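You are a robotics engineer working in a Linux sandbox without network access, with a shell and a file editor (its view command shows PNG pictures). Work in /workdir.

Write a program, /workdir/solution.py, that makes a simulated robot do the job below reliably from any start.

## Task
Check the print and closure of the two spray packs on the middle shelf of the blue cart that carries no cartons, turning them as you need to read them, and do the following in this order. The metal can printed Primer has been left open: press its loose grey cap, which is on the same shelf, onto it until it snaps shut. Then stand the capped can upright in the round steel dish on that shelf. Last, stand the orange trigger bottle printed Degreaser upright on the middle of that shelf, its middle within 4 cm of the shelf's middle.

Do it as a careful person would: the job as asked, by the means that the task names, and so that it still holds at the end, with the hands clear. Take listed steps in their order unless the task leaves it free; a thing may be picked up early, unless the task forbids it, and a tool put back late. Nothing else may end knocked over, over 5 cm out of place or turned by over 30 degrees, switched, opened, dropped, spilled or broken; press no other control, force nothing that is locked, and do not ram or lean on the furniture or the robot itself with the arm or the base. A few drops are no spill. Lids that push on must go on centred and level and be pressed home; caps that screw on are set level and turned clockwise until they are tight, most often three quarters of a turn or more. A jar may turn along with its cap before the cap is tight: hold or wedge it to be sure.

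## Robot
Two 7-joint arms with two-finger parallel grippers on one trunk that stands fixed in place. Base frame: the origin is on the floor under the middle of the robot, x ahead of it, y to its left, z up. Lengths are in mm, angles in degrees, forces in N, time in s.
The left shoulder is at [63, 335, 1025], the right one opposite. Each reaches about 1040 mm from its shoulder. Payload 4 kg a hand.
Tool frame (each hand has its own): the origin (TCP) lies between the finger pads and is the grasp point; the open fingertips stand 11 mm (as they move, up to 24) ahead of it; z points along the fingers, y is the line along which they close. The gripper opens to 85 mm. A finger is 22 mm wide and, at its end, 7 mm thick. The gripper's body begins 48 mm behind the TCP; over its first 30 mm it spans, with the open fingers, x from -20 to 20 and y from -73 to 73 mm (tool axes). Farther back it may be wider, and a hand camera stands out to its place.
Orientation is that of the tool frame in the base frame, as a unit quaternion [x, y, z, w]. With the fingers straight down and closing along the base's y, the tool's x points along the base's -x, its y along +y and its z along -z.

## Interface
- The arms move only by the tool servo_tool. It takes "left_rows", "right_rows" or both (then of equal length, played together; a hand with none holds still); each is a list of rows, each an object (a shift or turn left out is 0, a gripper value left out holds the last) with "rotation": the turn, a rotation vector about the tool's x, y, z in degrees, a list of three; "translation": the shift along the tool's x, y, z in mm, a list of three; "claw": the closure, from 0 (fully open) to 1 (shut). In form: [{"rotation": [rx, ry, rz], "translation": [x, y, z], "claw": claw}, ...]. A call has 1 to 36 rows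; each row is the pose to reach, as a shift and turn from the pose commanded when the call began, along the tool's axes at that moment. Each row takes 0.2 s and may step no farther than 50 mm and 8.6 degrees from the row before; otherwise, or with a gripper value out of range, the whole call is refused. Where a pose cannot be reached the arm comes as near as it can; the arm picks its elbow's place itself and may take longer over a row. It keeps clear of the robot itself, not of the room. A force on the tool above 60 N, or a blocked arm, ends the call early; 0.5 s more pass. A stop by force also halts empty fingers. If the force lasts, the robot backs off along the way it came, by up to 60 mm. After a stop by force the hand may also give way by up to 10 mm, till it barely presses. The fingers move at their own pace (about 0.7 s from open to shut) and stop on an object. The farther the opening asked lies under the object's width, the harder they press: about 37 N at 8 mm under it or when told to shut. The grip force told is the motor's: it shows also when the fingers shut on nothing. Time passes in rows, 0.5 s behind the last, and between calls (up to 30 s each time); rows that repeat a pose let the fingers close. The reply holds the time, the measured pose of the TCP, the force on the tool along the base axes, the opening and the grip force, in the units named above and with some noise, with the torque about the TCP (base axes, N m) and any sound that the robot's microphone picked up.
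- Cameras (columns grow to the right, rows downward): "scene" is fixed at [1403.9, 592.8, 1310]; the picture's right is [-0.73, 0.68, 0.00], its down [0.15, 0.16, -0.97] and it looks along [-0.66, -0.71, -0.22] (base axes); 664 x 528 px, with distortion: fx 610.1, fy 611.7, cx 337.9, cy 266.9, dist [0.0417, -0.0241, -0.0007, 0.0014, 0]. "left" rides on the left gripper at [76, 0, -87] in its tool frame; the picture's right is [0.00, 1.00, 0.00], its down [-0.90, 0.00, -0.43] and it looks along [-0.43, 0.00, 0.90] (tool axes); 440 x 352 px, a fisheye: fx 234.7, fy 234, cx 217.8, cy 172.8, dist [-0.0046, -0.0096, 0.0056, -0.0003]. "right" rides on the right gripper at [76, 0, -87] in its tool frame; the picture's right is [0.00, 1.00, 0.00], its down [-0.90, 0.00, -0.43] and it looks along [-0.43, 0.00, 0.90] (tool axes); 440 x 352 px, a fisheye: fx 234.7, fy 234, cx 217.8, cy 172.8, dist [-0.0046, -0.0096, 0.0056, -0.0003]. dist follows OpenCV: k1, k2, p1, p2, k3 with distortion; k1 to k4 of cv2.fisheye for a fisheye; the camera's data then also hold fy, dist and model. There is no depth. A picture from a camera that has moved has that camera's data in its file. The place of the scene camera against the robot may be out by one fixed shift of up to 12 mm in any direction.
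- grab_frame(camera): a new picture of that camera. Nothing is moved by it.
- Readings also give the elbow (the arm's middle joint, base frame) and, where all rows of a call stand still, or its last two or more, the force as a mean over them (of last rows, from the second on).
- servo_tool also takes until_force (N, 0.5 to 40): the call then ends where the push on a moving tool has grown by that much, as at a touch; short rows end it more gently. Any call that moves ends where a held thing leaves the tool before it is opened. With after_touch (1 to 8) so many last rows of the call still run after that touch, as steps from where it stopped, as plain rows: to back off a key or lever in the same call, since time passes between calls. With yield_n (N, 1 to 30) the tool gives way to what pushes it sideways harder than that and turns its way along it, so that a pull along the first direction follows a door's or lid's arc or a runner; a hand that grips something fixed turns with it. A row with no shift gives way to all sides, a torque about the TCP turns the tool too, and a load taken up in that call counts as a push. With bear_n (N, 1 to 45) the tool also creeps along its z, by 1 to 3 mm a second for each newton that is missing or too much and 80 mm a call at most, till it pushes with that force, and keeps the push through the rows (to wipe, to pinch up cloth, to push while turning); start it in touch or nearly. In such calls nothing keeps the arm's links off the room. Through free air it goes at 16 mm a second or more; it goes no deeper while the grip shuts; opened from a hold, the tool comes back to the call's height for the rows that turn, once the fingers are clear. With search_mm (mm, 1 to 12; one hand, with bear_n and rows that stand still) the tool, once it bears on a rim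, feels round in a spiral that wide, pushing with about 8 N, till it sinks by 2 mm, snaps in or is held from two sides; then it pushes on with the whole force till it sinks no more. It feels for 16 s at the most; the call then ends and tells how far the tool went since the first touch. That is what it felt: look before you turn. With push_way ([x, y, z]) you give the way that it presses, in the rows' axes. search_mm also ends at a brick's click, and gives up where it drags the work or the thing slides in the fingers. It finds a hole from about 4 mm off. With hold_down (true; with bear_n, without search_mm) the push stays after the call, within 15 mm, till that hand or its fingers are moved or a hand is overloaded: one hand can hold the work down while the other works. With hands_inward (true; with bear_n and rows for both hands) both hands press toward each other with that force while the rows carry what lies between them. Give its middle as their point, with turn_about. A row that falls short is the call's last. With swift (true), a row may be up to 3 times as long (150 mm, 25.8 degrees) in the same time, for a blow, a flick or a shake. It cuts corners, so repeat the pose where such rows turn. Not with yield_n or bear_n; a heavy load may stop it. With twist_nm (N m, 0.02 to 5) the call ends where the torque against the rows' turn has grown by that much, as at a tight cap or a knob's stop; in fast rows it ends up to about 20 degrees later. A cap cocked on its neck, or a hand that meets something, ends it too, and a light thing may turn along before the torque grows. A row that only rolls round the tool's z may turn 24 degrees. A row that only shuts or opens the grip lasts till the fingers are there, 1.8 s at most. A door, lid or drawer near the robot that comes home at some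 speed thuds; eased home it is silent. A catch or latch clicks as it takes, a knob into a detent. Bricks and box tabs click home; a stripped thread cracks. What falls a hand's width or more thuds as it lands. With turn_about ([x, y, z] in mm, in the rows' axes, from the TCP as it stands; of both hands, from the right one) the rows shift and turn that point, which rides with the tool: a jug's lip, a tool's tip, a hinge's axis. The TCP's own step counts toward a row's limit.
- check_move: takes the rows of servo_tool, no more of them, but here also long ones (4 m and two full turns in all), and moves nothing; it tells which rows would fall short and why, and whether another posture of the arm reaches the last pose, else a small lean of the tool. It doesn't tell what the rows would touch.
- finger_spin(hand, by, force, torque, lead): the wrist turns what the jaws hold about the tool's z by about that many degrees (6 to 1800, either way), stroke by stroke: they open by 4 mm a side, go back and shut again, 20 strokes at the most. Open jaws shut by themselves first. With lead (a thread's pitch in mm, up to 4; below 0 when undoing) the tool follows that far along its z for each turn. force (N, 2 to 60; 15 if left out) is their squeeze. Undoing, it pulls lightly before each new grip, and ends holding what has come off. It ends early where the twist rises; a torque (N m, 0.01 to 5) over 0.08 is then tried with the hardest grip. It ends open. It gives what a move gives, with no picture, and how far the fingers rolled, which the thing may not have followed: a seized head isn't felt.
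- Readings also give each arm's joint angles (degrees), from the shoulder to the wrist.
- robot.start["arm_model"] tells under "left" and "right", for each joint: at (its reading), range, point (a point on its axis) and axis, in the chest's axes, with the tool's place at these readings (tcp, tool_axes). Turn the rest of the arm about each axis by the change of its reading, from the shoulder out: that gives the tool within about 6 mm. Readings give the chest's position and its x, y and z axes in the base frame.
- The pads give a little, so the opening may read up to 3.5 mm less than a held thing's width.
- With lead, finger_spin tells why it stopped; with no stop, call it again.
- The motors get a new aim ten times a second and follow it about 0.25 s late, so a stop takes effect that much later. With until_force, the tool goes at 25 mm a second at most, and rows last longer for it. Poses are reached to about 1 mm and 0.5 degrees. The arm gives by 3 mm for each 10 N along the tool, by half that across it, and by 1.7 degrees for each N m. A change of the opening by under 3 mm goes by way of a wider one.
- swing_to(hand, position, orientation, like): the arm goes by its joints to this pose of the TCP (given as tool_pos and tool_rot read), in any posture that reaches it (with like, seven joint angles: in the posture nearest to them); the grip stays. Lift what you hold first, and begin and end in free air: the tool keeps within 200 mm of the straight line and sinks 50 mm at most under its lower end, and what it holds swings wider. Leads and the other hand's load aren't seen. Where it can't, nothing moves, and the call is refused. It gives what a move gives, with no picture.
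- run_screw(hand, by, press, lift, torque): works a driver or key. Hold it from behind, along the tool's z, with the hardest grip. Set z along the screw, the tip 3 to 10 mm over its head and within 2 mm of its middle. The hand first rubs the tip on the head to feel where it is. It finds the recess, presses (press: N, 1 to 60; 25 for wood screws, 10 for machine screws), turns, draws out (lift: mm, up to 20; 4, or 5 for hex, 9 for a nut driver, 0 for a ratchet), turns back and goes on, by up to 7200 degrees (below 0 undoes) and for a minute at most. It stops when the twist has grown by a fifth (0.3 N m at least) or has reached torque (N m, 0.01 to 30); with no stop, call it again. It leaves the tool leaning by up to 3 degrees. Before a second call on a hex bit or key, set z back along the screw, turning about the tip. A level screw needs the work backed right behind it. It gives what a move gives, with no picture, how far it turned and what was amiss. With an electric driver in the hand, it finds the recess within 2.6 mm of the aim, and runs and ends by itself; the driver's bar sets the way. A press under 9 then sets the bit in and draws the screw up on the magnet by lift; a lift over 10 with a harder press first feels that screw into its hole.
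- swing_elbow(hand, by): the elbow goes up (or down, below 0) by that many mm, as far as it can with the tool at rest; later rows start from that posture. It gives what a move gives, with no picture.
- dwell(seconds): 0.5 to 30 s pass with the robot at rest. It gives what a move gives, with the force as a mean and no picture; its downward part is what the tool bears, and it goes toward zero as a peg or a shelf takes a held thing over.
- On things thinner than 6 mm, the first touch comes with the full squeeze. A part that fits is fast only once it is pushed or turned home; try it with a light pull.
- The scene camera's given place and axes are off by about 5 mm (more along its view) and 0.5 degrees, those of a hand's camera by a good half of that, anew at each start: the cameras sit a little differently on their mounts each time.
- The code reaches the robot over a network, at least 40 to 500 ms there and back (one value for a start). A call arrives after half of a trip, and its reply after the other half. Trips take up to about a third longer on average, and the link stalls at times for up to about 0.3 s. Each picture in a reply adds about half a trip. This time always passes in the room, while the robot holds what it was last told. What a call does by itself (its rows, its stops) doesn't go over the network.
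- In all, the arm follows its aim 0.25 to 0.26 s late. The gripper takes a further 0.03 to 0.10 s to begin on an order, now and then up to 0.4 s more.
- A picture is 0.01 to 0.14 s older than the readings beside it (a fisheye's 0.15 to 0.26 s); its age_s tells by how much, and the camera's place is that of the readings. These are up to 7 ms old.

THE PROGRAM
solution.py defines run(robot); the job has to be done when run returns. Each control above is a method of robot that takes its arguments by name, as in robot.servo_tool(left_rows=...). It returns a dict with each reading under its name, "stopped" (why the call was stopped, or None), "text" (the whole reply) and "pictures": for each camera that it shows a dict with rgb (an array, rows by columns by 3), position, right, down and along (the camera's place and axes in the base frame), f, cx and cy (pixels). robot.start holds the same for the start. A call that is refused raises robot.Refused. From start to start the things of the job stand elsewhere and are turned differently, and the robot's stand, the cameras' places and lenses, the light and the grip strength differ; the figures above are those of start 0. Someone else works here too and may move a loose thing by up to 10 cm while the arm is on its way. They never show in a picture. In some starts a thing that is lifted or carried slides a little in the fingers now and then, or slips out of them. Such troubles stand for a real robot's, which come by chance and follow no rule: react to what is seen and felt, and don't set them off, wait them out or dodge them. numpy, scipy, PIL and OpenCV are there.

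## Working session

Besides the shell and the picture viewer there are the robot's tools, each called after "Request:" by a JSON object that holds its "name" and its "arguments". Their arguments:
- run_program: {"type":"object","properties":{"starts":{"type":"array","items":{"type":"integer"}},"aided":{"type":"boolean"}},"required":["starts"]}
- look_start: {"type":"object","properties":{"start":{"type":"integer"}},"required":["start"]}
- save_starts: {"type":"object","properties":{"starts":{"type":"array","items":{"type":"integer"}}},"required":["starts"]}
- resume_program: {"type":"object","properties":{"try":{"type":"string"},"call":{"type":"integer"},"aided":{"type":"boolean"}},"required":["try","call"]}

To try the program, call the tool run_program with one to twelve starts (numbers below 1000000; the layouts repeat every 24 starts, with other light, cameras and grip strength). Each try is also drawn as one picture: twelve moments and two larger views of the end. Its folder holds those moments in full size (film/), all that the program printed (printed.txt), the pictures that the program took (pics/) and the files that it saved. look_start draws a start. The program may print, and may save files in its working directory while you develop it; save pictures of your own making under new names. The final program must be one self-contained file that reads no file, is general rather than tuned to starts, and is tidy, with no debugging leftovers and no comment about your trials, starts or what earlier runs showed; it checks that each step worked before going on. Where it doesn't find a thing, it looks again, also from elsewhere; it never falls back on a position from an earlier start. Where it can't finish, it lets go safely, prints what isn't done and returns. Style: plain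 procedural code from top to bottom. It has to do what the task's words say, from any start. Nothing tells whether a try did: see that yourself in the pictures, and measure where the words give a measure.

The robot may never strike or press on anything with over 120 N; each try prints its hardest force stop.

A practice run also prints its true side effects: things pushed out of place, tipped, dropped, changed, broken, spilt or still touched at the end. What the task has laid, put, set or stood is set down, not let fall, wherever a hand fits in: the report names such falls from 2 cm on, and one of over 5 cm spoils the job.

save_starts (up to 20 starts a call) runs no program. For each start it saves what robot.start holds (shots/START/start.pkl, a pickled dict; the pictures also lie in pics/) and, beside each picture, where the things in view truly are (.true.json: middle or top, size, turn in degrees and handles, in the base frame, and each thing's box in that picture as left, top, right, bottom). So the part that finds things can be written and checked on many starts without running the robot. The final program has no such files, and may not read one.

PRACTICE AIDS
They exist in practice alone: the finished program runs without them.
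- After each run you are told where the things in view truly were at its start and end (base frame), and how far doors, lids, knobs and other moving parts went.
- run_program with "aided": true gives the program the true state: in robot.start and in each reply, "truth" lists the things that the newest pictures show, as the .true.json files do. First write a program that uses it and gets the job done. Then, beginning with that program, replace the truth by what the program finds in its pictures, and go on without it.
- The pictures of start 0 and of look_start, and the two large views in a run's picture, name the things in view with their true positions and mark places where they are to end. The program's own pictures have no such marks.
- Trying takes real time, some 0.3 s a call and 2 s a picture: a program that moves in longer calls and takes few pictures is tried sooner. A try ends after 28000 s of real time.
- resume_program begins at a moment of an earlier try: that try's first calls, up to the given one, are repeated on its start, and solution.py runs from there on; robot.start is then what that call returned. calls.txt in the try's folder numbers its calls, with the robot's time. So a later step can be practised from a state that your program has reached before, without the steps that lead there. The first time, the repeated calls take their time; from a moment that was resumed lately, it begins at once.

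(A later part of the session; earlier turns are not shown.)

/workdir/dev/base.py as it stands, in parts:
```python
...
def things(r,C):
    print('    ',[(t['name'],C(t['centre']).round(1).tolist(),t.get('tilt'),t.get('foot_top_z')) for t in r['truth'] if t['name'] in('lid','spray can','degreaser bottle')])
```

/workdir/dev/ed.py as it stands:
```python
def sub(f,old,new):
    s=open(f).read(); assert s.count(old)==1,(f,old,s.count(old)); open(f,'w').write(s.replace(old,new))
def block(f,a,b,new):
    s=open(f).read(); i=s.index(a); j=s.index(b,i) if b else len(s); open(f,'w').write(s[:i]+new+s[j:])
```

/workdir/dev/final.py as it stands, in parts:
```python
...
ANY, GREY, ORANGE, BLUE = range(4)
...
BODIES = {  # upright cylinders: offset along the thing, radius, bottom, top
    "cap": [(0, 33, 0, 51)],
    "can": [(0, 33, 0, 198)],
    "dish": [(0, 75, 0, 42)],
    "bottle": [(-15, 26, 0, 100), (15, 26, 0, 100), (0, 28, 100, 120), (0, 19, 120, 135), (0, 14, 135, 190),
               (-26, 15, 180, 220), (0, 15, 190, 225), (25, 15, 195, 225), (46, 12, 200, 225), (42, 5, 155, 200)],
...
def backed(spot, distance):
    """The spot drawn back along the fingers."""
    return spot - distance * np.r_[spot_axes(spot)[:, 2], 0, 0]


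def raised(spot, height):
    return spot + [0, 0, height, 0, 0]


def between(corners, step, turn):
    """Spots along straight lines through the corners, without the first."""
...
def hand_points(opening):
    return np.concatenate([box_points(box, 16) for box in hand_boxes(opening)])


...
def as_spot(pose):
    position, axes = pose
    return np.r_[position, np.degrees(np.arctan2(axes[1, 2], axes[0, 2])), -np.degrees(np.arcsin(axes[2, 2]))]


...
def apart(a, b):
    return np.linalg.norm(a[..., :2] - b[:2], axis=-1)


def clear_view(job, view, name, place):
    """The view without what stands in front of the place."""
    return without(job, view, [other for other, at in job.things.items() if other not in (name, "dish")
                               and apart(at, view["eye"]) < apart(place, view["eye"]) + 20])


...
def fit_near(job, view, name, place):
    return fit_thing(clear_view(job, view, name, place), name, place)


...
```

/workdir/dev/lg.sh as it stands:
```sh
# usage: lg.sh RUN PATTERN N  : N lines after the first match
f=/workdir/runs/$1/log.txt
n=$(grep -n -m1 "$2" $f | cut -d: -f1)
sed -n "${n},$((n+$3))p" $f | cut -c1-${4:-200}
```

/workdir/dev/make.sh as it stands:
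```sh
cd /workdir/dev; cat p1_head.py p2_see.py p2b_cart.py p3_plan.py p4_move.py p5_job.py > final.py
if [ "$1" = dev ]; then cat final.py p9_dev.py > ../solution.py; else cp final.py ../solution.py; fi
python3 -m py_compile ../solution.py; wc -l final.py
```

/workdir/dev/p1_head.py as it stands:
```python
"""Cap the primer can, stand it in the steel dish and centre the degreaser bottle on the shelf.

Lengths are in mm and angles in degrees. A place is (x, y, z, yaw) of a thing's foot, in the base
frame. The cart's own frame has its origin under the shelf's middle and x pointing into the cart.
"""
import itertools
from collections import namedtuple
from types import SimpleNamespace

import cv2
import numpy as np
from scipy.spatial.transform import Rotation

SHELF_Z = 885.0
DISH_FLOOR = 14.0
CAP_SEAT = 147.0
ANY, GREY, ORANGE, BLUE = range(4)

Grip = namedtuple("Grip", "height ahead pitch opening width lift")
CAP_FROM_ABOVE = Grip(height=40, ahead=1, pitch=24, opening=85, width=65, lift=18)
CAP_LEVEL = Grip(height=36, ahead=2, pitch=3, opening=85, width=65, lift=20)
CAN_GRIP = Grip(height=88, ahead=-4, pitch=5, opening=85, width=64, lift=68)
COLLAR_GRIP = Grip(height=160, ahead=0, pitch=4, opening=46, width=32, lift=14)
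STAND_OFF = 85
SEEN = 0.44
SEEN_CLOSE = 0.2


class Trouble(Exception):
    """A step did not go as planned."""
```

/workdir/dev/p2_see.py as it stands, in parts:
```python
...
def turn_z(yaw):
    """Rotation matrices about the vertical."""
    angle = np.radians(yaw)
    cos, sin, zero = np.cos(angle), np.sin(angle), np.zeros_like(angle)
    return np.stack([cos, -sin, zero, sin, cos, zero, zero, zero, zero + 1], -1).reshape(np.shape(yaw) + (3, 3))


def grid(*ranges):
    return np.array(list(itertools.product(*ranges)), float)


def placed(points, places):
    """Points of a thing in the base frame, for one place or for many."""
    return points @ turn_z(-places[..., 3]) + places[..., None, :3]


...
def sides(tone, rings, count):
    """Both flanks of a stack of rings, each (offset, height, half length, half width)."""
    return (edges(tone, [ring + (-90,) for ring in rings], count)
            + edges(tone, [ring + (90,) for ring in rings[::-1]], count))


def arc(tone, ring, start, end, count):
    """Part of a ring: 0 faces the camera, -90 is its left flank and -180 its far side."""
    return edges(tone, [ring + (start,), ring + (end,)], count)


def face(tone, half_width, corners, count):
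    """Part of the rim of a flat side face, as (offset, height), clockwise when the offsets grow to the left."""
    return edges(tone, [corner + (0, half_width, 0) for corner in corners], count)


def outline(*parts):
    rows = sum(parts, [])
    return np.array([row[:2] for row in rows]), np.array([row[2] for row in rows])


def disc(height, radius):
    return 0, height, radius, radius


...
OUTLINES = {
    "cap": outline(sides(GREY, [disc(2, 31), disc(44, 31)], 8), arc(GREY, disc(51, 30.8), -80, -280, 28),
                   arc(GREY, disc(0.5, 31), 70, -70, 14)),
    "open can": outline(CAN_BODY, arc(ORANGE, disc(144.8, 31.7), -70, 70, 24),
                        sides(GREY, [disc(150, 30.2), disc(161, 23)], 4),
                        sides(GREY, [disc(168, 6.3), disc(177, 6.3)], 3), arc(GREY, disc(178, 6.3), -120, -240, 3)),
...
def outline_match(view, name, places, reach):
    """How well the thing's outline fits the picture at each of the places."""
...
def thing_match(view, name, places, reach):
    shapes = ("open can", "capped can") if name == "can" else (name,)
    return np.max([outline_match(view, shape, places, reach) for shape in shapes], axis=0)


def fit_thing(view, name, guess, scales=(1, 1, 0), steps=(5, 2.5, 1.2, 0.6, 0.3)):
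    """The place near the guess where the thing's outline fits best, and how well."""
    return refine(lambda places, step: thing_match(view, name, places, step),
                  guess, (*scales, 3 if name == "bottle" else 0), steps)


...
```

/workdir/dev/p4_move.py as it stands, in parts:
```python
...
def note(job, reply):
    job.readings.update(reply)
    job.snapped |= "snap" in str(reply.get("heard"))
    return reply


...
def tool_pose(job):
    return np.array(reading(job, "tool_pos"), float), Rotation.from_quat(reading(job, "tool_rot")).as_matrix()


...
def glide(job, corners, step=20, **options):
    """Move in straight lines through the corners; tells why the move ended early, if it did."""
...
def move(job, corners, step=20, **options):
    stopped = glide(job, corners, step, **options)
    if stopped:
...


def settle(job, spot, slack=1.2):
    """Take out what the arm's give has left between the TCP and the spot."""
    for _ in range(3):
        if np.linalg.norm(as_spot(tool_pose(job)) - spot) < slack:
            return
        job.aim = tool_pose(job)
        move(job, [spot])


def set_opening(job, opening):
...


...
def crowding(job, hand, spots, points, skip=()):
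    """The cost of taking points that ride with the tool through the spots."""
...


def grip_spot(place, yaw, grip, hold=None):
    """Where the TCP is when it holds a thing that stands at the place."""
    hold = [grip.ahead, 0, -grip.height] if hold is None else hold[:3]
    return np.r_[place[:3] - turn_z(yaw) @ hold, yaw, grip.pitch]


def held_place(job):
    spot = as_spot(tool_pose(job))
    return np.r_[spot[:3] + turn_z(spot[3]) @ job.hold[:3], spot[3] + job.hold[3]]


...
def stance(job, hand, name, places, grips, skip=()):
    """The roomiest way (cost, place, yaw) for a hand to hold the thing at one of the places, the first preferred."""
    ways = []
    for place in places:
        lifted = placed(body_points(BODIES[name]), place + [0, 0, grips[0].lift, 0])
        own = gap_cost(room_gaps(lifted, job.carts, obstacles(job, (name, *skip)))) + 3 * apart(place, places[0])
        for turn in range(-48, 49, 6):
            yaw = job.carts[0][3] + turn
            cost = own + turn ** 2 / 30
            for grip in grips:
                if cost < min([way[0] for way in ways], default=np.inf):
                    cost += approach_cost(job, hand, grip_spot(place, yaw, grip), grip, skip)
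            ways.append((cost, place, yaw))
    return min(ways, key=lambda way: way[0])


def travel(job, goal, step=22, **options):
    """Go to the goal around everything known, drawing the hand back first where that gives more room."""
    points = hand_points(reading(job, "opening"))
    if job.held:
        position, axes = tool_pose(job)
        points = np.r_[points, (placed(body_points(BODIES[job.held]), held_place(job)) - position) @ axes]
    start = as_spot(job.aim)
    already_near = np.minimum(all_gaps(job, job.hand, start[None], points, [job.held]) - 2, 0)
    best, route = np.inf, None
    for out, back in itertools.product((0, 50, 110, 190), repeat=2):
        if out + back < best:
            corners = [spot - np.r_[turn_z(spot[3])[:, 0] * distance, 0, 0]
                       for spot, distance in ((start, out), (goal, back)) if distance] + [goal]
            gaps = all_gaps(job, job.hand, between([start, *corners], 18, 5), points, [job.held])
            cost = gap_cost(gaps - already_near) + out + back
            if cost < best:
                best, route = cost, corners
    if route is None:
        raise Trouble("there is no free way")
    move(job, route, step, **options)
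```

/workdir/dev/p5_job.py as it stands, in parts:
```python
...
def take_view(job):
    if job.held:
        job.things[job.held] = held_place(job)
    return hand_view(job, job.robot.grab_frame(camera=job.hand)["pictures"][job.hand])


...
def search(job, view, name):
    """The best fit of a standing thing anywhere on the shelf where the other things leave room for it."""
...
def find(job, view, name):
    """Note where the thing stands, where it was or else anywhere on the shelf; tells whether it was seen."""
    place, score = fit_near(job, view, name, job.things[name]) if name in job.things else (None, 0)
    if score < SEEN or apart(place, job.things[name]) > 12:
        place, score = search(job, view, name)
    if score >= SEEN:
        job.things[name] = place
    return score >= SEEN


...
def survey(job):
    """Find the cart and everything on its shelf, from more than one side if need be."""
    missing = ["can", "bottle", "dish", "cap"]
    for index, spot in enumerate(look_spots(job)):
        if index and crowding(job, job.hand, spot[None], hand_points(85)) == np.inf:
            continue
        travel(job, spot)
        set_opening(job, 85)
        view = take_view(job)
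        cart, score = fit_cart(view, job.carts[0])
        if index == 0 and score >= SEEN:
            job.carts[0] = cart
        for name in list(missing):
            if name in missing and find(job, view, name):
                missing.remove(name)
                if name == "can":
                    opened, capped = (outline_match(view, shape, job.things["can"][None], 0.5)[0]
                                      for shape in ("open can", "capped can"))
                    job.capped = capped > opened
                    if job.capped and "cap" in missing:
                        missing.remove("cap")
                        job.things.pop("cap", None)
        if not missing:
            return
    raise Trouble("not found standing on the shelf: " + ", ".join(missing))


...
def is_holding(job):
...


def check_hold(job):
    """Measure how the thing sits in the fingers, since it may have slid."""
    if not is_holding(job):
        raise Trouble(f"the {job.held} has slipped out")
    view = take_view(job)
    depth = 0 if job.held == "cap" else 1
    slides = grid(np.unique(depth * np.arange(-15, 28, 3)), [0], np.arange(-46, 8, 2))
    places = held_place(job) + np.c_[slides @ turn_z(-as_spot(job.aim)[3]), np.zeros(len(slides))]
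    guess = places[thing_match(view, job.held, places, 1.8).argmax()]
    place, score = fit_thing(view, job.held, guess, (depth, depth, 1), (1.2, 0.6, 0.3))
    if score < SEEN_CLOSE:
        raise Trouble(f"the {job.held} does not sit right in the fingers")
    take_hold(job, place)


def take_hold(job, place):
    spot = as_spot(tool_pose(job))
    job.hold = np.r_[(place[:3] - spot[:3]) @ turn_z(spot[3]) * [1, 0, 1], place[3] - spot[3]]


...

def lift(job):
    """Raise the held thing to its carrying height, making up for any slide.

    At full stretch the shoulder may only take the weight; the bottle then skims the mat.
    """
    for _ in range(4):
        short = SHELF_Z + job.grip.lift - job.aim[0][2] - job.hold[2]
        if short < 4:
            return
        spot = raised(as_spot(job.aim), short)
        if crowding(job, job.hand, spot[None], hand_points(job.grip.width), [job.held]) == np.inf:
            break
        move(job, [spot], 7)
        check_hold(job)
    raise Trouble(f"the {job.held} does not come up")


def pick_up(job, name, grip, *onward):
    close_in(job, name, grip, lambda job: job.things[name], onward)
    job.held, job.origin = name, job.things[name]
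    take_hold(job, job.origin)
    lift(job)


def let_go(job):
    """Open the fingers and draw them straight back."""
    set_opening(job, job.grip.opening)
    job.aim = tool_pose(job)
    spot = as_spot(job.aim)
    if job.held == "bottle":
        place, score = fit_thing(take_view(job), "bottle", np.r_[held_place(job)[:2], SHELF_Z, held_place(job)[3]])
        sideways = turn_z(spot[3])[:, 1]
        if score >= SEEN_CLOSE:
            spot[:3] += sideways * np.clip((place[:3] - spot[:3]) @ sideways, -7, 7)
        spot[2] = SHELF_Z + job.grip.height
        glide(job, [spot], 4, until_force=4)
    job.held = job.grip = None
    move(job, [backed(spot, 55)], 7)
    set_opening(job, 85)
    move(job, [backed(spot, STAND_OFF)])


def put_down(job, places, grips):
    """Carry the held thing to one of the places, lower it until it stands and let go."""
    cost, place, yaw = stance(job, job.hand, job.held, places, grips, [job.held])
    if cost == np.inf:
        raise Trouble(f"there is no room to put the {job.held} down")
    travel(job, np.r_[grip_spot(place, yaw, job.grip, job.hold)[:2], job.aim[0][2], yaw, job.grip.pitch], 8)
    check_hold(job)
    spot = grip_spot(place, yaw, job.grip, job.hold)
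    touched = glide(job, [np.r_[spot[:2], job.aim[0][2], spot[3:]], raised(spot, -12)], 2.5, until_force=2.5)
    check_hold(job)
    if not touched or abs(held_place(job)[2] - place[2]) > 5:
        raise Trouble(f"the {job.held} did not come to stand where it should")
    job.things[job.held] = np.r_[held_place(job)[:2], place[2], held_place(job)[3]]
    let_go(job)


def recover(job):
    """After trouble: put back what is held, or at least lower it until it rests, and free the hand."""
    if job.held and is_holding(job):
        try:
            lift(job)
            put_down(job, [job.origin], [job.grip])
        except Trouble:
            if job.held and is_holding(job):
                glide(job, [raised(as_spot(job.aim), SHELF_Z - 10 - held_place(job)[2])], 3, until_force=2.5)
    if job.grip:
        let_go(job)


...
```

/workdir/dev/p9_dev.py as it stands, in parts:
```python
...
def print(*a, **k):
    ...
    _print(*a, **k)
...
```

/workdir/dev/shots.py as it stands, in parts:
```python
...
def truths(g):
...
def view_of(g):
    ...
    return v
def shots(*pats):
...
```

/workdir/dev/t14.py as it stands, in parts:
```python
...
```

```bash
cd /workdir/dev; cat > t15.py <<'E'
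from shots import *
import collections
S=[];cnt=collections.Counter()
for r,i,g in shots('016','012'):
    T=truths(g)
    if 'bottle' not in T or T['bottle'][4]>0 or g['held'] not in(None,'bottle'): continue
    t=T['bottle'][:4].copy(); s=as_spot(g['pose']); d=np.linalg.norm(s[:2]-t[:2])
    if s[2]>1025 and d<100 and s[4]<8:
        k=(r,round(d/42.5))
        cnt[k]+=1
        if cnt[k]<=2: S.append((view_of(g),t))
print(len(S))
def score(o):
    OUTLINES['x']=outline(*o); return np.mean([outline_match(v,'x',t[None],1.0)[0] for v,t in S])
def opt(name,mk,p):
    p=np.array(p,float); p0=p.copy(); b=b0=score(mk(p))
    for st in (1,.5):
        for rep in range(2):
            for j in range(len(p)):
                for d in (st,-st):
                    while abs(p[j]+d-p0[j])<4.1:
                        q=p.copy(); q[j]+=d; s=score(mk(q))
                        if s>b+2e-4: p,b=q,s
                        else: break
    print(name,p0,'->',p,'%.3f %.3f'%(b0,b))
opt('front',lambda p:[face(GREY,p[0],[(p[1],207),(p[1],221)],3)],[10,43.5])
opt('rear',lambda p:[face(GREY,p[0],[(p[1],223),(p[2],214),(p[3],186)],9)],[10,-18,-29,-38.5])
opt('under',lambda p:[face(GREY,p[0],[(-31,p[1]),(-14,p[2]),(14,p[3]),(40,p[4])],12)],[10,181,191,193.3,201])
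opt('trig',lambda p:[sides(ORANGE,[(p[0],157,p[3],p[6]),(p[1],173,p[4],p[6]),(p[2],197,p[5],p[6])],7)],[41.8,43.5,37.3,2.5,3.5,4,4])
opt('noz',lambda p:[arc(ORANGE,(51,p[0],7,7),-120,-240,3),arc(ORANGE,(51,p[1],7,7),60,-60,3)],[221,207])
opt('nozf',lambda p:[face(ORANGE,p[0],[(p[1],208),(p[1],220)],3)],[7,57])
opt('top',lambda p:[arc(GREY,(12,p[0],34,p[1]),-120,-240,6)],[222,10])
opt('collar',lambda p:[sides(ORANGE,[(p[0],165,p[1],p[1]),(p[0],184,p[1],p[1])],4)],[0,15.3])
opt('neck',lambda p:[sides(ORANGE,[(p[0],138.5,p[1],p[1]),(p[0],160,p[1],p[1])],4)],[0,12.5])
opt('body',lambda p:[sides(ORANGE,[(p[0],62,p[1],25.5),(p[0],98,p[2],22.5),(p[0],138.5,p[3],p[3])],14)],[0,40.5,33,12.5])
E
time python3 t15.py
```

```text
104
front [10.  43.5] -> [ 9.5 43.5] 0.660 0.667
rear [ 10.  -18.  -29.  -38.5] -> [ 13.  -22.  -30.5 -38. ] 0.539 0.630
under [ 10.  181.  191.  193.3 201. ] -> [  7.  182.  191.  193.3 201.5] 0.522 0.700
trig [41.8 43.5 37.3  2.5  3.5  4.   4. ] -> [43.8 45.  38.3  2.   3.5  4.   3. ] 0.615 0.686
noz [221. 207.] -> [220.5 206.5] 0.435 0.439
nozf [ 7. 57.] -> [ 6.5 57. ] 0.650 0.652
top [222.  10.] -> [223.  14.] 0.539 0.610
collar [ 0.  15.3] -> [ 0.  15.8] 0.524 0.533
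neck [ 0.  12.5] -> [ 0.5 12.5] 0.507 0.523
body [ 0.  40.5 33.  12.5] -> [ 1.  42.5 34.5 13.5] 0.334 0.351
real	0m11.530s
user	0m11.198s
sys	0m0.399s
```

```bash
cd /workdir/dev; python3 - <<'E'
from ed import *
f='p2_see.py'
block(f,'''    "bottle": outline(''','''def outline_match''','''    "bottle": outline(
        sides(ORANGE, [(0, 6, 40.3, 25.5), (0, 62, 41, 25.5), (0, 98, 33.5, 22.5), disc(138.5, 12.7),
                       disc(160, 12.5)], 26),
        arc(ORANGE, (0, 2, 38, 24), 70, -70, 10),
        sides(ORANGE, [disc(165, 15.6), disc(184, 15.6)], 4), arc(ORANGE, disc(164, 15.6), 60, -60, 5),
        sides(ORANGE, [(43.5, 157, 2, 3), (44.8, 173, 3.5, 3), (38.2, 197, 4, 3)], 7),
        arc(ORANGE, (51, 220.5, 7, 7), -120, -240, 3), arc(ORANGE, (51, 206.5, 7, 7), 60, -60, 3),
        face(ORANGE, 6.5, [(57, 208), (57, 220)], 2), face(GREY, 9.5, [(43.5, 207), (43.5, 221)], 2),
        arc(GREY, (12, 223, 34, 14), -120, -240, 6), face(GREY, 13, [(-22, 223), (-30.5, 214), (-38, 186)], 7),
        face(GREY, 7, [(-31, 182), (-14, 191), (14, 193.3), (40, 201.5)], 11)),
}


''')
E
sh make.sh dev; time python3 t14.py
cat > t16.py <<'E'
from shots import *
import final_016 as O, collections
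D=collections.defaultdict(list); rng=np.random.default_rng(0)
def old(M,view,name,held,yaw):
    depth = 0 if name == "cap" else 1
    slides = grid(np.unique(depth * np.arange(-15, 28, 3)), [0], np.arange(-46, 8, 2))
    places = held + np.c_[slides @ turn_z(-yaw), np.zeros(len(slides))]
    guess = places[M.thing_match(view, name, places, 1.8).argmax()]
    return M.fit_thing(view, name, guess, (depth, depth, 1), (1.2, 0.6, 0.3))
for r,i,g in shots('016','012'):
    T=truths(g); n=g['held']
    if g['by']!='check_hold' or n not in sys.argv[1:] or n not in T or T[n][4]>4: continue
    t=T[n][:4]; s=as_spot(g['pose']); v=view_of(g); held=g['things'][n]
    for nm,fn in (('old',lambda:old(O,v,n,held,s[3])),('new',lambda:F.fit_held(v,n,held,s[3]) if hasattr(F,'fit_held') else old(F,v,n,held,s[3]))):
        p,sc=fn(); e=p-t; row=np.r_[sc*100,(e[:3]@turn_z(s[3])),e[3]*(n=='bottle')]; D[n+' '+nm].append(row)
        if nm=='new' and (abs(row[1])>7 or abs(row[3])>4): print(r,i,n,row,'guess err',(held-t)[:3]@turn_z(s[3]))
for k,v in sorted(D.items()):
    v=np.array(v); print(k,len(v),'score',np.percentile(v[:,0],[0,10,50]),'mean',v[:,1:].mean(0),'sd',v[:,1:].std(0),'lo',v[:,1:].min(0),'hi',v[:,1:].max(0))
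E
time python3 t16.py bottle
```

```text
983 final.py
d0 new 61 score [32.8 40.9 48.1] mean [-0.5  0.2  0.5] sd [2.8 0.9 1.3] lo [-4.2 -1.9 -2.3] hi [18.6  1.9  7. ]
d0 old 61 score [22.7 32.2 39. ] mean [-0.4  0.7  3.1] sd [4.1 1.3 3.6] lo [-4.4 -1.7 -0.4] hi [17.4  5.4 25.4]
d42 new 61 score [44.1 49.5 54.3] mean [0.5 0.3 1.2] sd [2.2 1.  1.6] lo [-3.8 -1.9 -4.2] hi [3.7 2.5 4.4]
d42 old 61 score [42.3 44.6 48.3] mean [0.2 0.8 4.1] sd [2.9 1.1 2.3] lo [-4.1 -1.8 -2.2] hi [7.  3.1 9.7]
d84 new 61 score [55.5 57.6 60.5] mean [0.5 0.4 0.2] sd [2.5 1.1 2. ] lo [-4.7 -3.  -4.6] hi [4.  2.2 5.7]
d84 old 61 score [54.7 55.4 58.3] mean [-1.3  0.9  0.3] sd [2.  1.3 3.3] lo [-5.2 -2.9 -6. ] hi [1.7 3.6 7.2]
survey new 61 score [50.6 55.2 59.1] mean [-3.1  0.2  0.7] sd [3.9 2.3 6. ] lo [-13.5  -5.   -6.5] hi [ 6.6  5.7 28. ]
survey old 61 score [52.  54.7 59.1] mean [-3.7  0.3  1.9] sd [3.8 2.4 3.6] lo [-13.6  -5.1 -11.4] hi [ 4.4  5.6 18.1]
012_start30 31 bottle [45.  15.8 -0.3  4.3 -2.7] guess err [-24.   -0.2  17.1]
bottle new 66 score [34.3 37.4 44.4] mean [-0.1  0.1  0.2  0.5] sd [2.6 1.1 1.2 1.1] lo [-3.5 -2.2 -2.  -2.7] hi [15.8  2.7  4.3  2.9]
bottle old 66 score [22.5 28.7 33.5] mean [0.4 1.1 0.4 3. ] sd [4.6 1.4 1.9 6.3] lo [-12.   -2.   -7.1 -14.1] hi [15.7  4.5  4.6 15.6]
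real	1m3.401s
user	1m2.798s
sys	0m0.740s

real	1m2.544s
user	0m56.564s
sys	0m6.110s
```

```bash
cd /workdir/dev; cat > t17.py <<'E'
from shots import *
import collections
from types import SimpleNamespace as NS
D=collections.defaultdict(list); rng=np.random.default_rng(0); cnt=collections.Counter()
for r,i,g in shots('016','012'):
    T=truths(g)
    if g['by']!='survey' or len(T)<4 or max(t[4] for t in T.values())>2 or not g['carts']: continue
    capped=T['cap'][2]>1000; indish=T['can'][2]>890
    k=(r,capped,indish); cnt[k]+=1
    if cnt[k]>2: continue
    v=view_of(g); th={n:t[:4].copy() for n,t in T.items() if n!='cap' or not capped}
    job=NS(things=th,carts=g['carts'])
    for n in th:
        p,s=fit_near(job,v,n,th[n]+np.r_[rng.normal(0,2,2),0,0]); D['true %s %s'%(n,'indish' if indish and n in('can','dish') else '')].append(s*100)
        if n=='can':
            cv=clear_view(job,v,n,p)
            o,c=(outline_match(v,sh,p[None],0.5)[0] for sh in('open can','capped can')); D['margin same place capped=%d indish=%d'%(capped,indish)].append(100*(c-o))
            o,c=(fit_thing(cv,sh,p,steps=(2.5,1.2,.6))[1] for sh in('open can','capped can')); D['margin refit capped=%d indish=%d'%(capped,indish)].append(100*(c-o))
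        for _ in range(2):
            q=np.r_[placed(np.array([[rng.uniform(-180,100),rng.uniform(-180,180),885]]),g['carts'][0])[0],th[n][3]]
            if min(apart(q,t) for t in th.values())>70: D['false '+n].append(100*fit_near(job,v,n,q)[1])
        a=rng.uniform(0,6.28); q=th[n]+rng.uniform(25,70)*np.array([np.cos(a),np.sin(a),0,0]); p,s=fit_near(job,v,n,q)
        if apart(p,q)<8: D['nearfalse '+n].append(100*s)
for k,v in sorted(D.items()): print(k,len(v),np.percentile(v,[0,5,50,95,100]))
E
time python3 t17.py
```

```text
false bottle 111 [ 0.   6.2 14.6 33.6 45.5]
false can 115 [ 7.6 11.2 19.3 28.9 49.8]
false cap 24 [ 0.   0.  12.1 37.9 38.2]
false dish 123 [ 0.   0.   6.  17.8 22.8]
margin refit capped=0 indish=0 23 [-21.3 -20.4 -18.4 -16.4 -12.9]
margin refit capped=1 indish=0 24 [ 9.4  9.6 11.7 12.7 13. ]
margin refit capped=1 indish=1 42 [-0.4  2.6  7.5 10.2 11.6]
margin same place capped=0 indish=0 23 [-21.5 -21.  -18.8 -17.3 -13.6]
margin same place capped=1 indish=0 24 [10.3 10.7 12.4 14.3 14.5]
margin same place capped=1 indish=1 42 [-1.8  3.4  9.6 11.6 12.3]
nearfalse can 3 [15.8 16.1 18.7 22.8 23.2]
nearfalse dish 4 [ 6.6  7.3 12.7 18.2 18.9]
true bottle  89 [50.7 52.4 60.3 64.9 66.3]
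true can  47 [51.9 55.3 59.6 63.1 63.9]
true can indish 42 [44.3 49.6 56.8 60.6 61.9]
true cap  23 [63.8 66.4 70.5 74.4 75.9]
true dish  47 [44.8 49.9 59.4 67.8 71. ]
true dish indish 42 [37.5 40.3 54.7 63.8 64. ]
real	1m1.631s
user	1m1.329s
sys	0m0.444s
```

```bash
cd /workdir; grep -n ">>>" runs/016_start38/log.txt | cut -c1-150; sh dev/lg.sh 016_start38 "stand the bottle" 36 190
```

```text
23:>>> Next: press the cap onto the can
104:>>> Next: stand the can in the dish
151:>>> Next: stand the bottle on the middle of the shelf
209:>>> Trouble: not found standing on the shelf: dish
230:>>> Trouble: not found standing on the shelf: dish
251:>>> Trouble: not found standing on the shelf: dish
272:>>> Trouble: not found standing on the shelf: dish
279:>>> Next: stand the bottle on the middle of the shelf
330:>>> Next: stand the bottle on the middle of the shelf
388:>>> Trouble: not found standing on the shelf: dish
401:>>> Done: the can is capped and stands in the dish, the bottle stands on the middle of the shelf.
>>> Next: stand the bottle on the middle of the shelf
      stance left bottle 1254 [  1.4 145.8 885.   94.8] yaw 6 0.1s
      stance right bottle 1688 [  1.4 145.8 885.   94.8] yaw 18 0.1s
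      stance left bottle 334 [-23.    0.9 885.   94.8] yaw -12 1.1s
      stance right bottle 161 [-17.9  13.7 885.   94.8] yaw 12 1.0s
68 t143 l close_in/travel [ -82.   136.1 1049.8    6.5    4. ] F [-0.7  0.  -0.9] o 85.4 0.0 q [ 14  57 -22  73 -33 -47  42]  
   pic 26 call 69
      fit bottle [  6.7 146.2 885.   95.4] 0.55 err [-3.2  0.5  0.   5.4]
70 t145 l close_in/set_opening [ -82.2  135.8 1050.3    6.5    4. ] F [ 0.1  0.  -0.7] o 46.4 0.0 q [ 14  57 -22  73 -33 -47  42]  
71 t148 l pick_up/close_in [ -33.7  140.3 1046.8    6.4    4. ] F [ 0.6 -0.4  0.1] o 46.4 0.1 q [ 15  63 -21  60 -35 -40  47]  
72 t149 l close_in/settle [ -34.5  140.9 1048.3    6.8    4. ] F [ 0.  -0.1  0.6] o 46.4 0.0 q [ 15  63 -21  60 -36 -40  48]  
   pic 27 call 73
      fit bottle [  6.2 146.2 885.   94.8] 0.42 err [-3.7  0.5  0.   4.8]
74 t153 l pick_up/close_in [   6.   146.5 1044.4    6.8    4. ] F [ 0.6 -0.3  0.7] o 46.2 0.0 q [ 16  68 -19  46 -41 -33  54]  
   pic 28 call 75
      fit bottle [  4.8 147.2 885.   87.3] 0.34 err [-4.1 -0.3  0.   1.3]
76 t156 l close_in/set_opening [   5.5  146.6 1046.8    7.     3.9] F [0.  0.3 1.7] o 32.4 45.0 q [ 16  68 -19  46 -41 -33  54]  
      hold [  -0.7    0.  -161.8   90.3] err [-4.1 -1.   0.   1.3]
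77 t157 l pick_up/lift [   6.6  145.5 1046.9    6.8    4.7] F [-0.6 -0.7 -3.2] o 32.4 44.6 q [ 17  68 -19  46 -44 -32  56]  
   pic 29 call 78
      inhand 0.29
      hold [   4.9    0.  -162.4   97.5] err [ 2.3  0.5 -0.5  8.3]
   pic 30 call 79
      stance left bottle 334 [-23.    0.9 885.   94.3] yaw -12 1.1s
80 t164 l put_down/travel [ -27.6    1.5 1046.9  -11.2    4.9] F [ 0.8 -0.3 -5.5] o 32.4 44.7 q [ 18  66 -27  52 -21 -26  44]  
   pic 31 call 81
      inhand 0.31
      hold [  10.     0.  -164.6   98.4] err [ 6.9 -1.4 -2.7  9.2]
82 t167 l centre_bottle/put_down [ -32.1    2.4 1046.8  -11.1    4.3] F [-1.1  0.4 -4.7] o 32.4 44.6 q [ 17  66 -28  54 -20 -28  42] stopped in row 5 (left hand): the force on the tool chang
   pic 32 call 83
      inhand 0.32
      hold [   5.8    0.  -161.5   99.3] err [ 2.3 -0.1  0.3 10.2]
84 t169 l let_go/set_opening [ -32.2    2.2 1047.   -11.2    4. ] F [-0.7 -0.6 -0.3] o 45.5 0.0 q [ 17  66 -28  54 -19 -28  42]  
   pic 33 call 85
86 t172 l put_down/let_go [ -32.3    4.2 1044.1  -11.2    4.1] F [-0.5 -0.6 -1.2] o 45.5 0.1 q [ 17  66 -28  54 -18 -29  41]  
87 t174 l put_down/let_go [ -85.8   14.8 1050.   -11.1    4. ] F [ 0.4  0.7 -0.4] o 46.0 0.0 q [ 14  60 -30  70 -16 -38  38]  
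88 t176 l let_go/set_opening [ -85.7   14.6 1049.7  -11.1    4. ] F [-0.3 -0.2  0.2] o 85.0 0.0 q [ 14  60 -30  70 -16 -38  38]  
```

```bash
cd /workdir/dev; python3 - <<'E'
from ed import *
f='p1_head.py'
block(f,'Grip = namedtuple','class Trouble','''Grip = namedtuple("Grip", "height ahead aside pitch opening width lift")
CAP_FROM_ABOVE = Grip(height=40, ahead=1, aside=0, pitch=24, opening=85, width=65, lift=18)
CAP_LEVEL = Grip(height=36, ahead=2, aside=0, pitch=3, opening=85, width=65, lift=20)
CAN_GRIP = Grip(height=88, ahead=-4, aside=0, pitch=5, opening=85, width=64, lift=66)
# One finger has to pass between the bottle's collar and its trigger.
COLLAR_GRIP = Grip(height=160, ahead=0, aside=-1.5, pitch=4, opening=41, width=32, lift=14)
STAND_OFF = 85

# The least outline match that counts as seen, from afar and with the fingers in the way.
SEEN = {"cart": 0.44, "cap": 0.5, "can": 0.41, "dish": 0.34, "bottle": 0.45}
SEEN_CLOSE = 0.2


''')
f='p4_move.py'
sub(f,'''    job.snapped |= "snap" in str(reply.get("heard"))
''','''    heard = str(reply.get("heard"))
    job.snapped = "snap" in heard or job.snapped and "pop" not in heard
''')
block(f,'def grip_spot','def held_place','''def grip_spot(place, yaw, grip, hold=None):
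    """Where the TCP is when it takes a thing that stands at the place, or has it there in that hold."""
    if hold is None:
        shift = turn_z(yaw) @ [-grip.ahead, 0, grip.height] + turn_z(place[3]) @ [grip.aside, 0, 0]
    else:
        shift = -turn_z(yaw) @ hold[:3]
    return np.r_[place[:3] + shift, yaw, grip.pitch]


''')
sub(f,"+ 3 * apart(place, places[0])","+ 6 * apart(place, places[0])")
sub(f,'''def travel(job, goal, step=22, **options):
    """Go to the goal around everything known, drawing the hand back first where that gives more room."""''','''def free_way(job, goal):
    """Corners of a way to the goal around everything known, drawing the hand back where that gives more room."""''')
sub(f,'''    move(job, route, step, **options)
''','''    return route


def travel(job, goal, step=22):
    move(job, free_way(job, goal), step)
''')
f='p5_job.py'
sub(f,'''job.robot.grab_frame(camera=job.hand)["pictures"][job.hand])''','''note(job, job.robot.grab_frame(camera=job.hand))["pictures"][job.hand])''')
sub(f,'''    if score < SEEN or apart(place, job.things[name]) > 12:
        place, score = search(job, view, name)
    if score >= SEEN:
        job.things[name] = place
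    return score >= SEEN
''','''    if score < SEEN[name] or apart(place, job.things[name]) > 14:
        place, score = search(job, view, name)
    if score >= SEEN[name]:
        job.things[name] = place
    return score >= SEEN[name]
''')
sub(f,'index == 0 and score >= SEEN:','index == 0 and score >= SEEN["cart"]:')
sub(f,'job.capped = capped > opened\n','job.capped = capped > opened - 0.07\n')
block(f,'def check_hold','def take_hold','''def fit_held(view, name, place, spot):
    """Where a thing held at the spot is: at the place, unless it fits clearly better lower or farther out."""
    depth = 0 if name == "cap" else 1
    lowest = max(SHELF_Z - 8, spot[2] - max(top for *_, top in BODIES[name]))
    slides = grid(np.unique(depth * np.arange(-15, 28, 3)), [0], np.arange(6, min(lowest - place[2], 0), -2))
    places = place + np.c_[slides @ turn_z(-spot[3]), np.zeros(len(slides))]
    guesses = place, places[thing_match(view, name, places, 1.8).argmax()]
    same, slid = (fit_thing(view, name, guess, (depth, depth, 1), (1.2, 0.6, 0.3)) for guess in guesses)
    return slid if slid[1] > same[1] + 0.08 else same


def check_hold(job):
    """Measure how the thing sits in the fingers, since it may have slid."""
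    if not is_holding(job):
        raise Trouble(f"the {job.held} has slipped out")
    place, score = fit_held(take_view(job), job.held, held_place(job), as_spot(job.aim))
    if score < SEEN_CLOSE:
        raise Trouble(f"the {job.held} does not sit right in the fingers")
    take_hold(job, place)


''')
block(f,'def lift','def pick_up','''def lift(job):
    """Raise the held thing to its carrying height, making up for any slide.

    At full stretch the shoulder may only take the weight; the bottle then skims the mat.
    """
    for _ in range(4):
        if -job.hold[2] > job.grip.height + 48:
            raise Trouble(f"the {job.held} has slid too far through the fingers")
        short = SHELF_Z + job.grip.lift - job.aim[0][2] - job.hold[2]
        if short < 5:
            return
        spot = raised(as_spot(job.aim), short)
        if crowding(job, job.hand, spot[None], hand_points(job.grip.width), [job.held]) == np.inf:
            break
        move(job, [spot], 7)
        check_hold(job)
    raise Trouble(f"the {job.held} does not come up")


def carry(job, goal):
    """Take the held thing to over the goal in short stages, checking the hold after each."""
    way = free_way(job, at_height(job, goal))
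    for stage in between([as_spot(job.aim), *way], 40, 12):
        for _ in range(3):
            stopped = glide(job, [at_height(job, stage)], 8, until_force=3.5)
            check_hold(job)
            lift(job)
            if not stopped:
                break
        else:
            raise Trouble(f"the {job.held} meets something on its way")


''')
block(f,'def let_go','def recover','''def let_go(job):
    """Open the fingers and draw them straight back."""
    set_opening(job, job.grip.opening)
    job.aim = tool_pose(job)
    spot = as_spot(job.aim)
    if job.held == "bottle":
        guess = np.r_[held_place(job)[:2], SHELF_Z, held_place(job)[3]]
        place, score = fit_thing(take_view(job), "bottle", guess)
        job.things["bottle"] = place if score >= SEEN_CLOSE else guess
        free = grip_spot(job.things["bottle"], spot[3], job.grip)
        sideways = turn_z(spot[3])[:, 1]
        spot[:3] += sideways * np.clip((free - spot)[:3] @ sideways, -7, 7)
        spot[2] = free[2]
        glide(job, [spot], 4, until_force=4)
    job.held = job.grip = None
    glide(job, [backed(spot, 55)], 7)
    set_opening(job, 85)
    glide(job, [backed(spot, STAND_OFF)])


def put_down(job, places, grips):
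    """Carry the held thing to one of the places, lower it until it stands and let go."""
    cost, place, yaw = stance(job, job.hand, job.held, places, grips, [job.held])
    if cost == np.inf:
        raise Trouble(f"there is no room to put the {job.held} down")
    carry(job, grip_spot(place, yaw, job.grip, job.hold))
    for _ in range(2):
        spot = grip_spot(place, yaw, job.grip, job.hold)
        touched = glide(job, [at_height(job, spot), raised(spot, -12)], 2.5, until_force=2.5)
        check_hold(job)
        if touched and abs(held_place(job)[2] - place[2]) < 7:
            job.things[job.held] = np.r_[held_place(job)[:2], place[2], held_place(job)[3]]
            let_go(job)
            return
    raise Trouble(f"the {job.held} did not come to stand where it should")


''')
sub('p4_move.py','''def settle(job''','''def at_height(job, spot):
    """The spot at the height that the hand is told to keep now."""
    return np.r_[spot[:2], job.aim[0][2], spot[3:]]


def settle(job''')
sub('t16.py',"F.fit_held(v,n,held,s[3])","F.fit_held(v,n,held,s)")
E
sh make.sh dev; time python3 t16.py can cap bottle
```

```text
1024 final.py
016_start25 24 can [ 41.9   0.   -1.6 -20.3  -0. ] guess err [  0.3   0.3 -20.9]
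016_start25 25 can [ 47.8  -0.   -1.8 -19.7  -0. ] guess err [ -0.1   0.4 -19.4]
016_start25 26 can [ 43.1  -0.5  -2.2 -19.1  -0. ] guess err [  0.1  -0.3 -20. ]
016_start25 27 can [ 38.2  -1.   -1.4 -19.6  -0. ] guess err [ -0.7   0.2 -19.6]
012_start30 31 bottle [45.  15.8 -0.3  4.3 -2.7] guess err [-24.   -0.2  17.1]
bottle new 66 score [34.2 37.2 44.5] mean [-0.1  0.1  0.2  0.5] sd [2.5 1.1 1.1 1. ] lo [-3.  -2.1 -1.8 -2.7] hi [15.8  2.6  4.3  2.9]
bottle old 66 score [22.5 28.7 33.5] mean [0.4 1.1 0.4 3. ] sd [4.6 1.4 1.9 6.3] lo [-12.   -2.   -7.1 -14.1] hi [15.7  4.5  4.6 15.6]
can new 78 score [38.2 49.7 53.7] mean [-0.2 -0.1 -1.   0. ] sd [0.7 1.2 4.4 0. ] lo [ -2.5  -2.5 -20.3  -0. ] hi [ 1.3  2.4  1.3 -0. ]
can old 78 score [38.3 49.2 53.6] mean [-0.3 -0.1 -1.2  0. ] sd [0.7 1.2 4.9 0. ] lo [ -2.2  -2.5 -20.4  -0. ] hi [ 1.2  2.4  1.1 -0. ]
cap new 138 score [26.5 32.2 46. ] mean [-0.5 -0.   0.1  0. ] sd [1.4 0.3 0.6 0. ] lo [-3.5 -0.8 -1.6 -0. ] hi [ 3.8  0.8  1.6 -0. ]
cap old 138 score [26.5 32.3 46. ] mean [-0.5 -0.   0.1  0. ] sd [1.4 0.3 0.6 0. ] lo [-3.5 -0.8 -1.6 -0. ] hi [ 3.8  0.8  1.6 -0. ]
real	2m18.623s
user	2m7.584s
sys	0m11.086s
```

```bash
cd /workdir
sh dev/make.sh dev
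```

```text
1024 final.py
```

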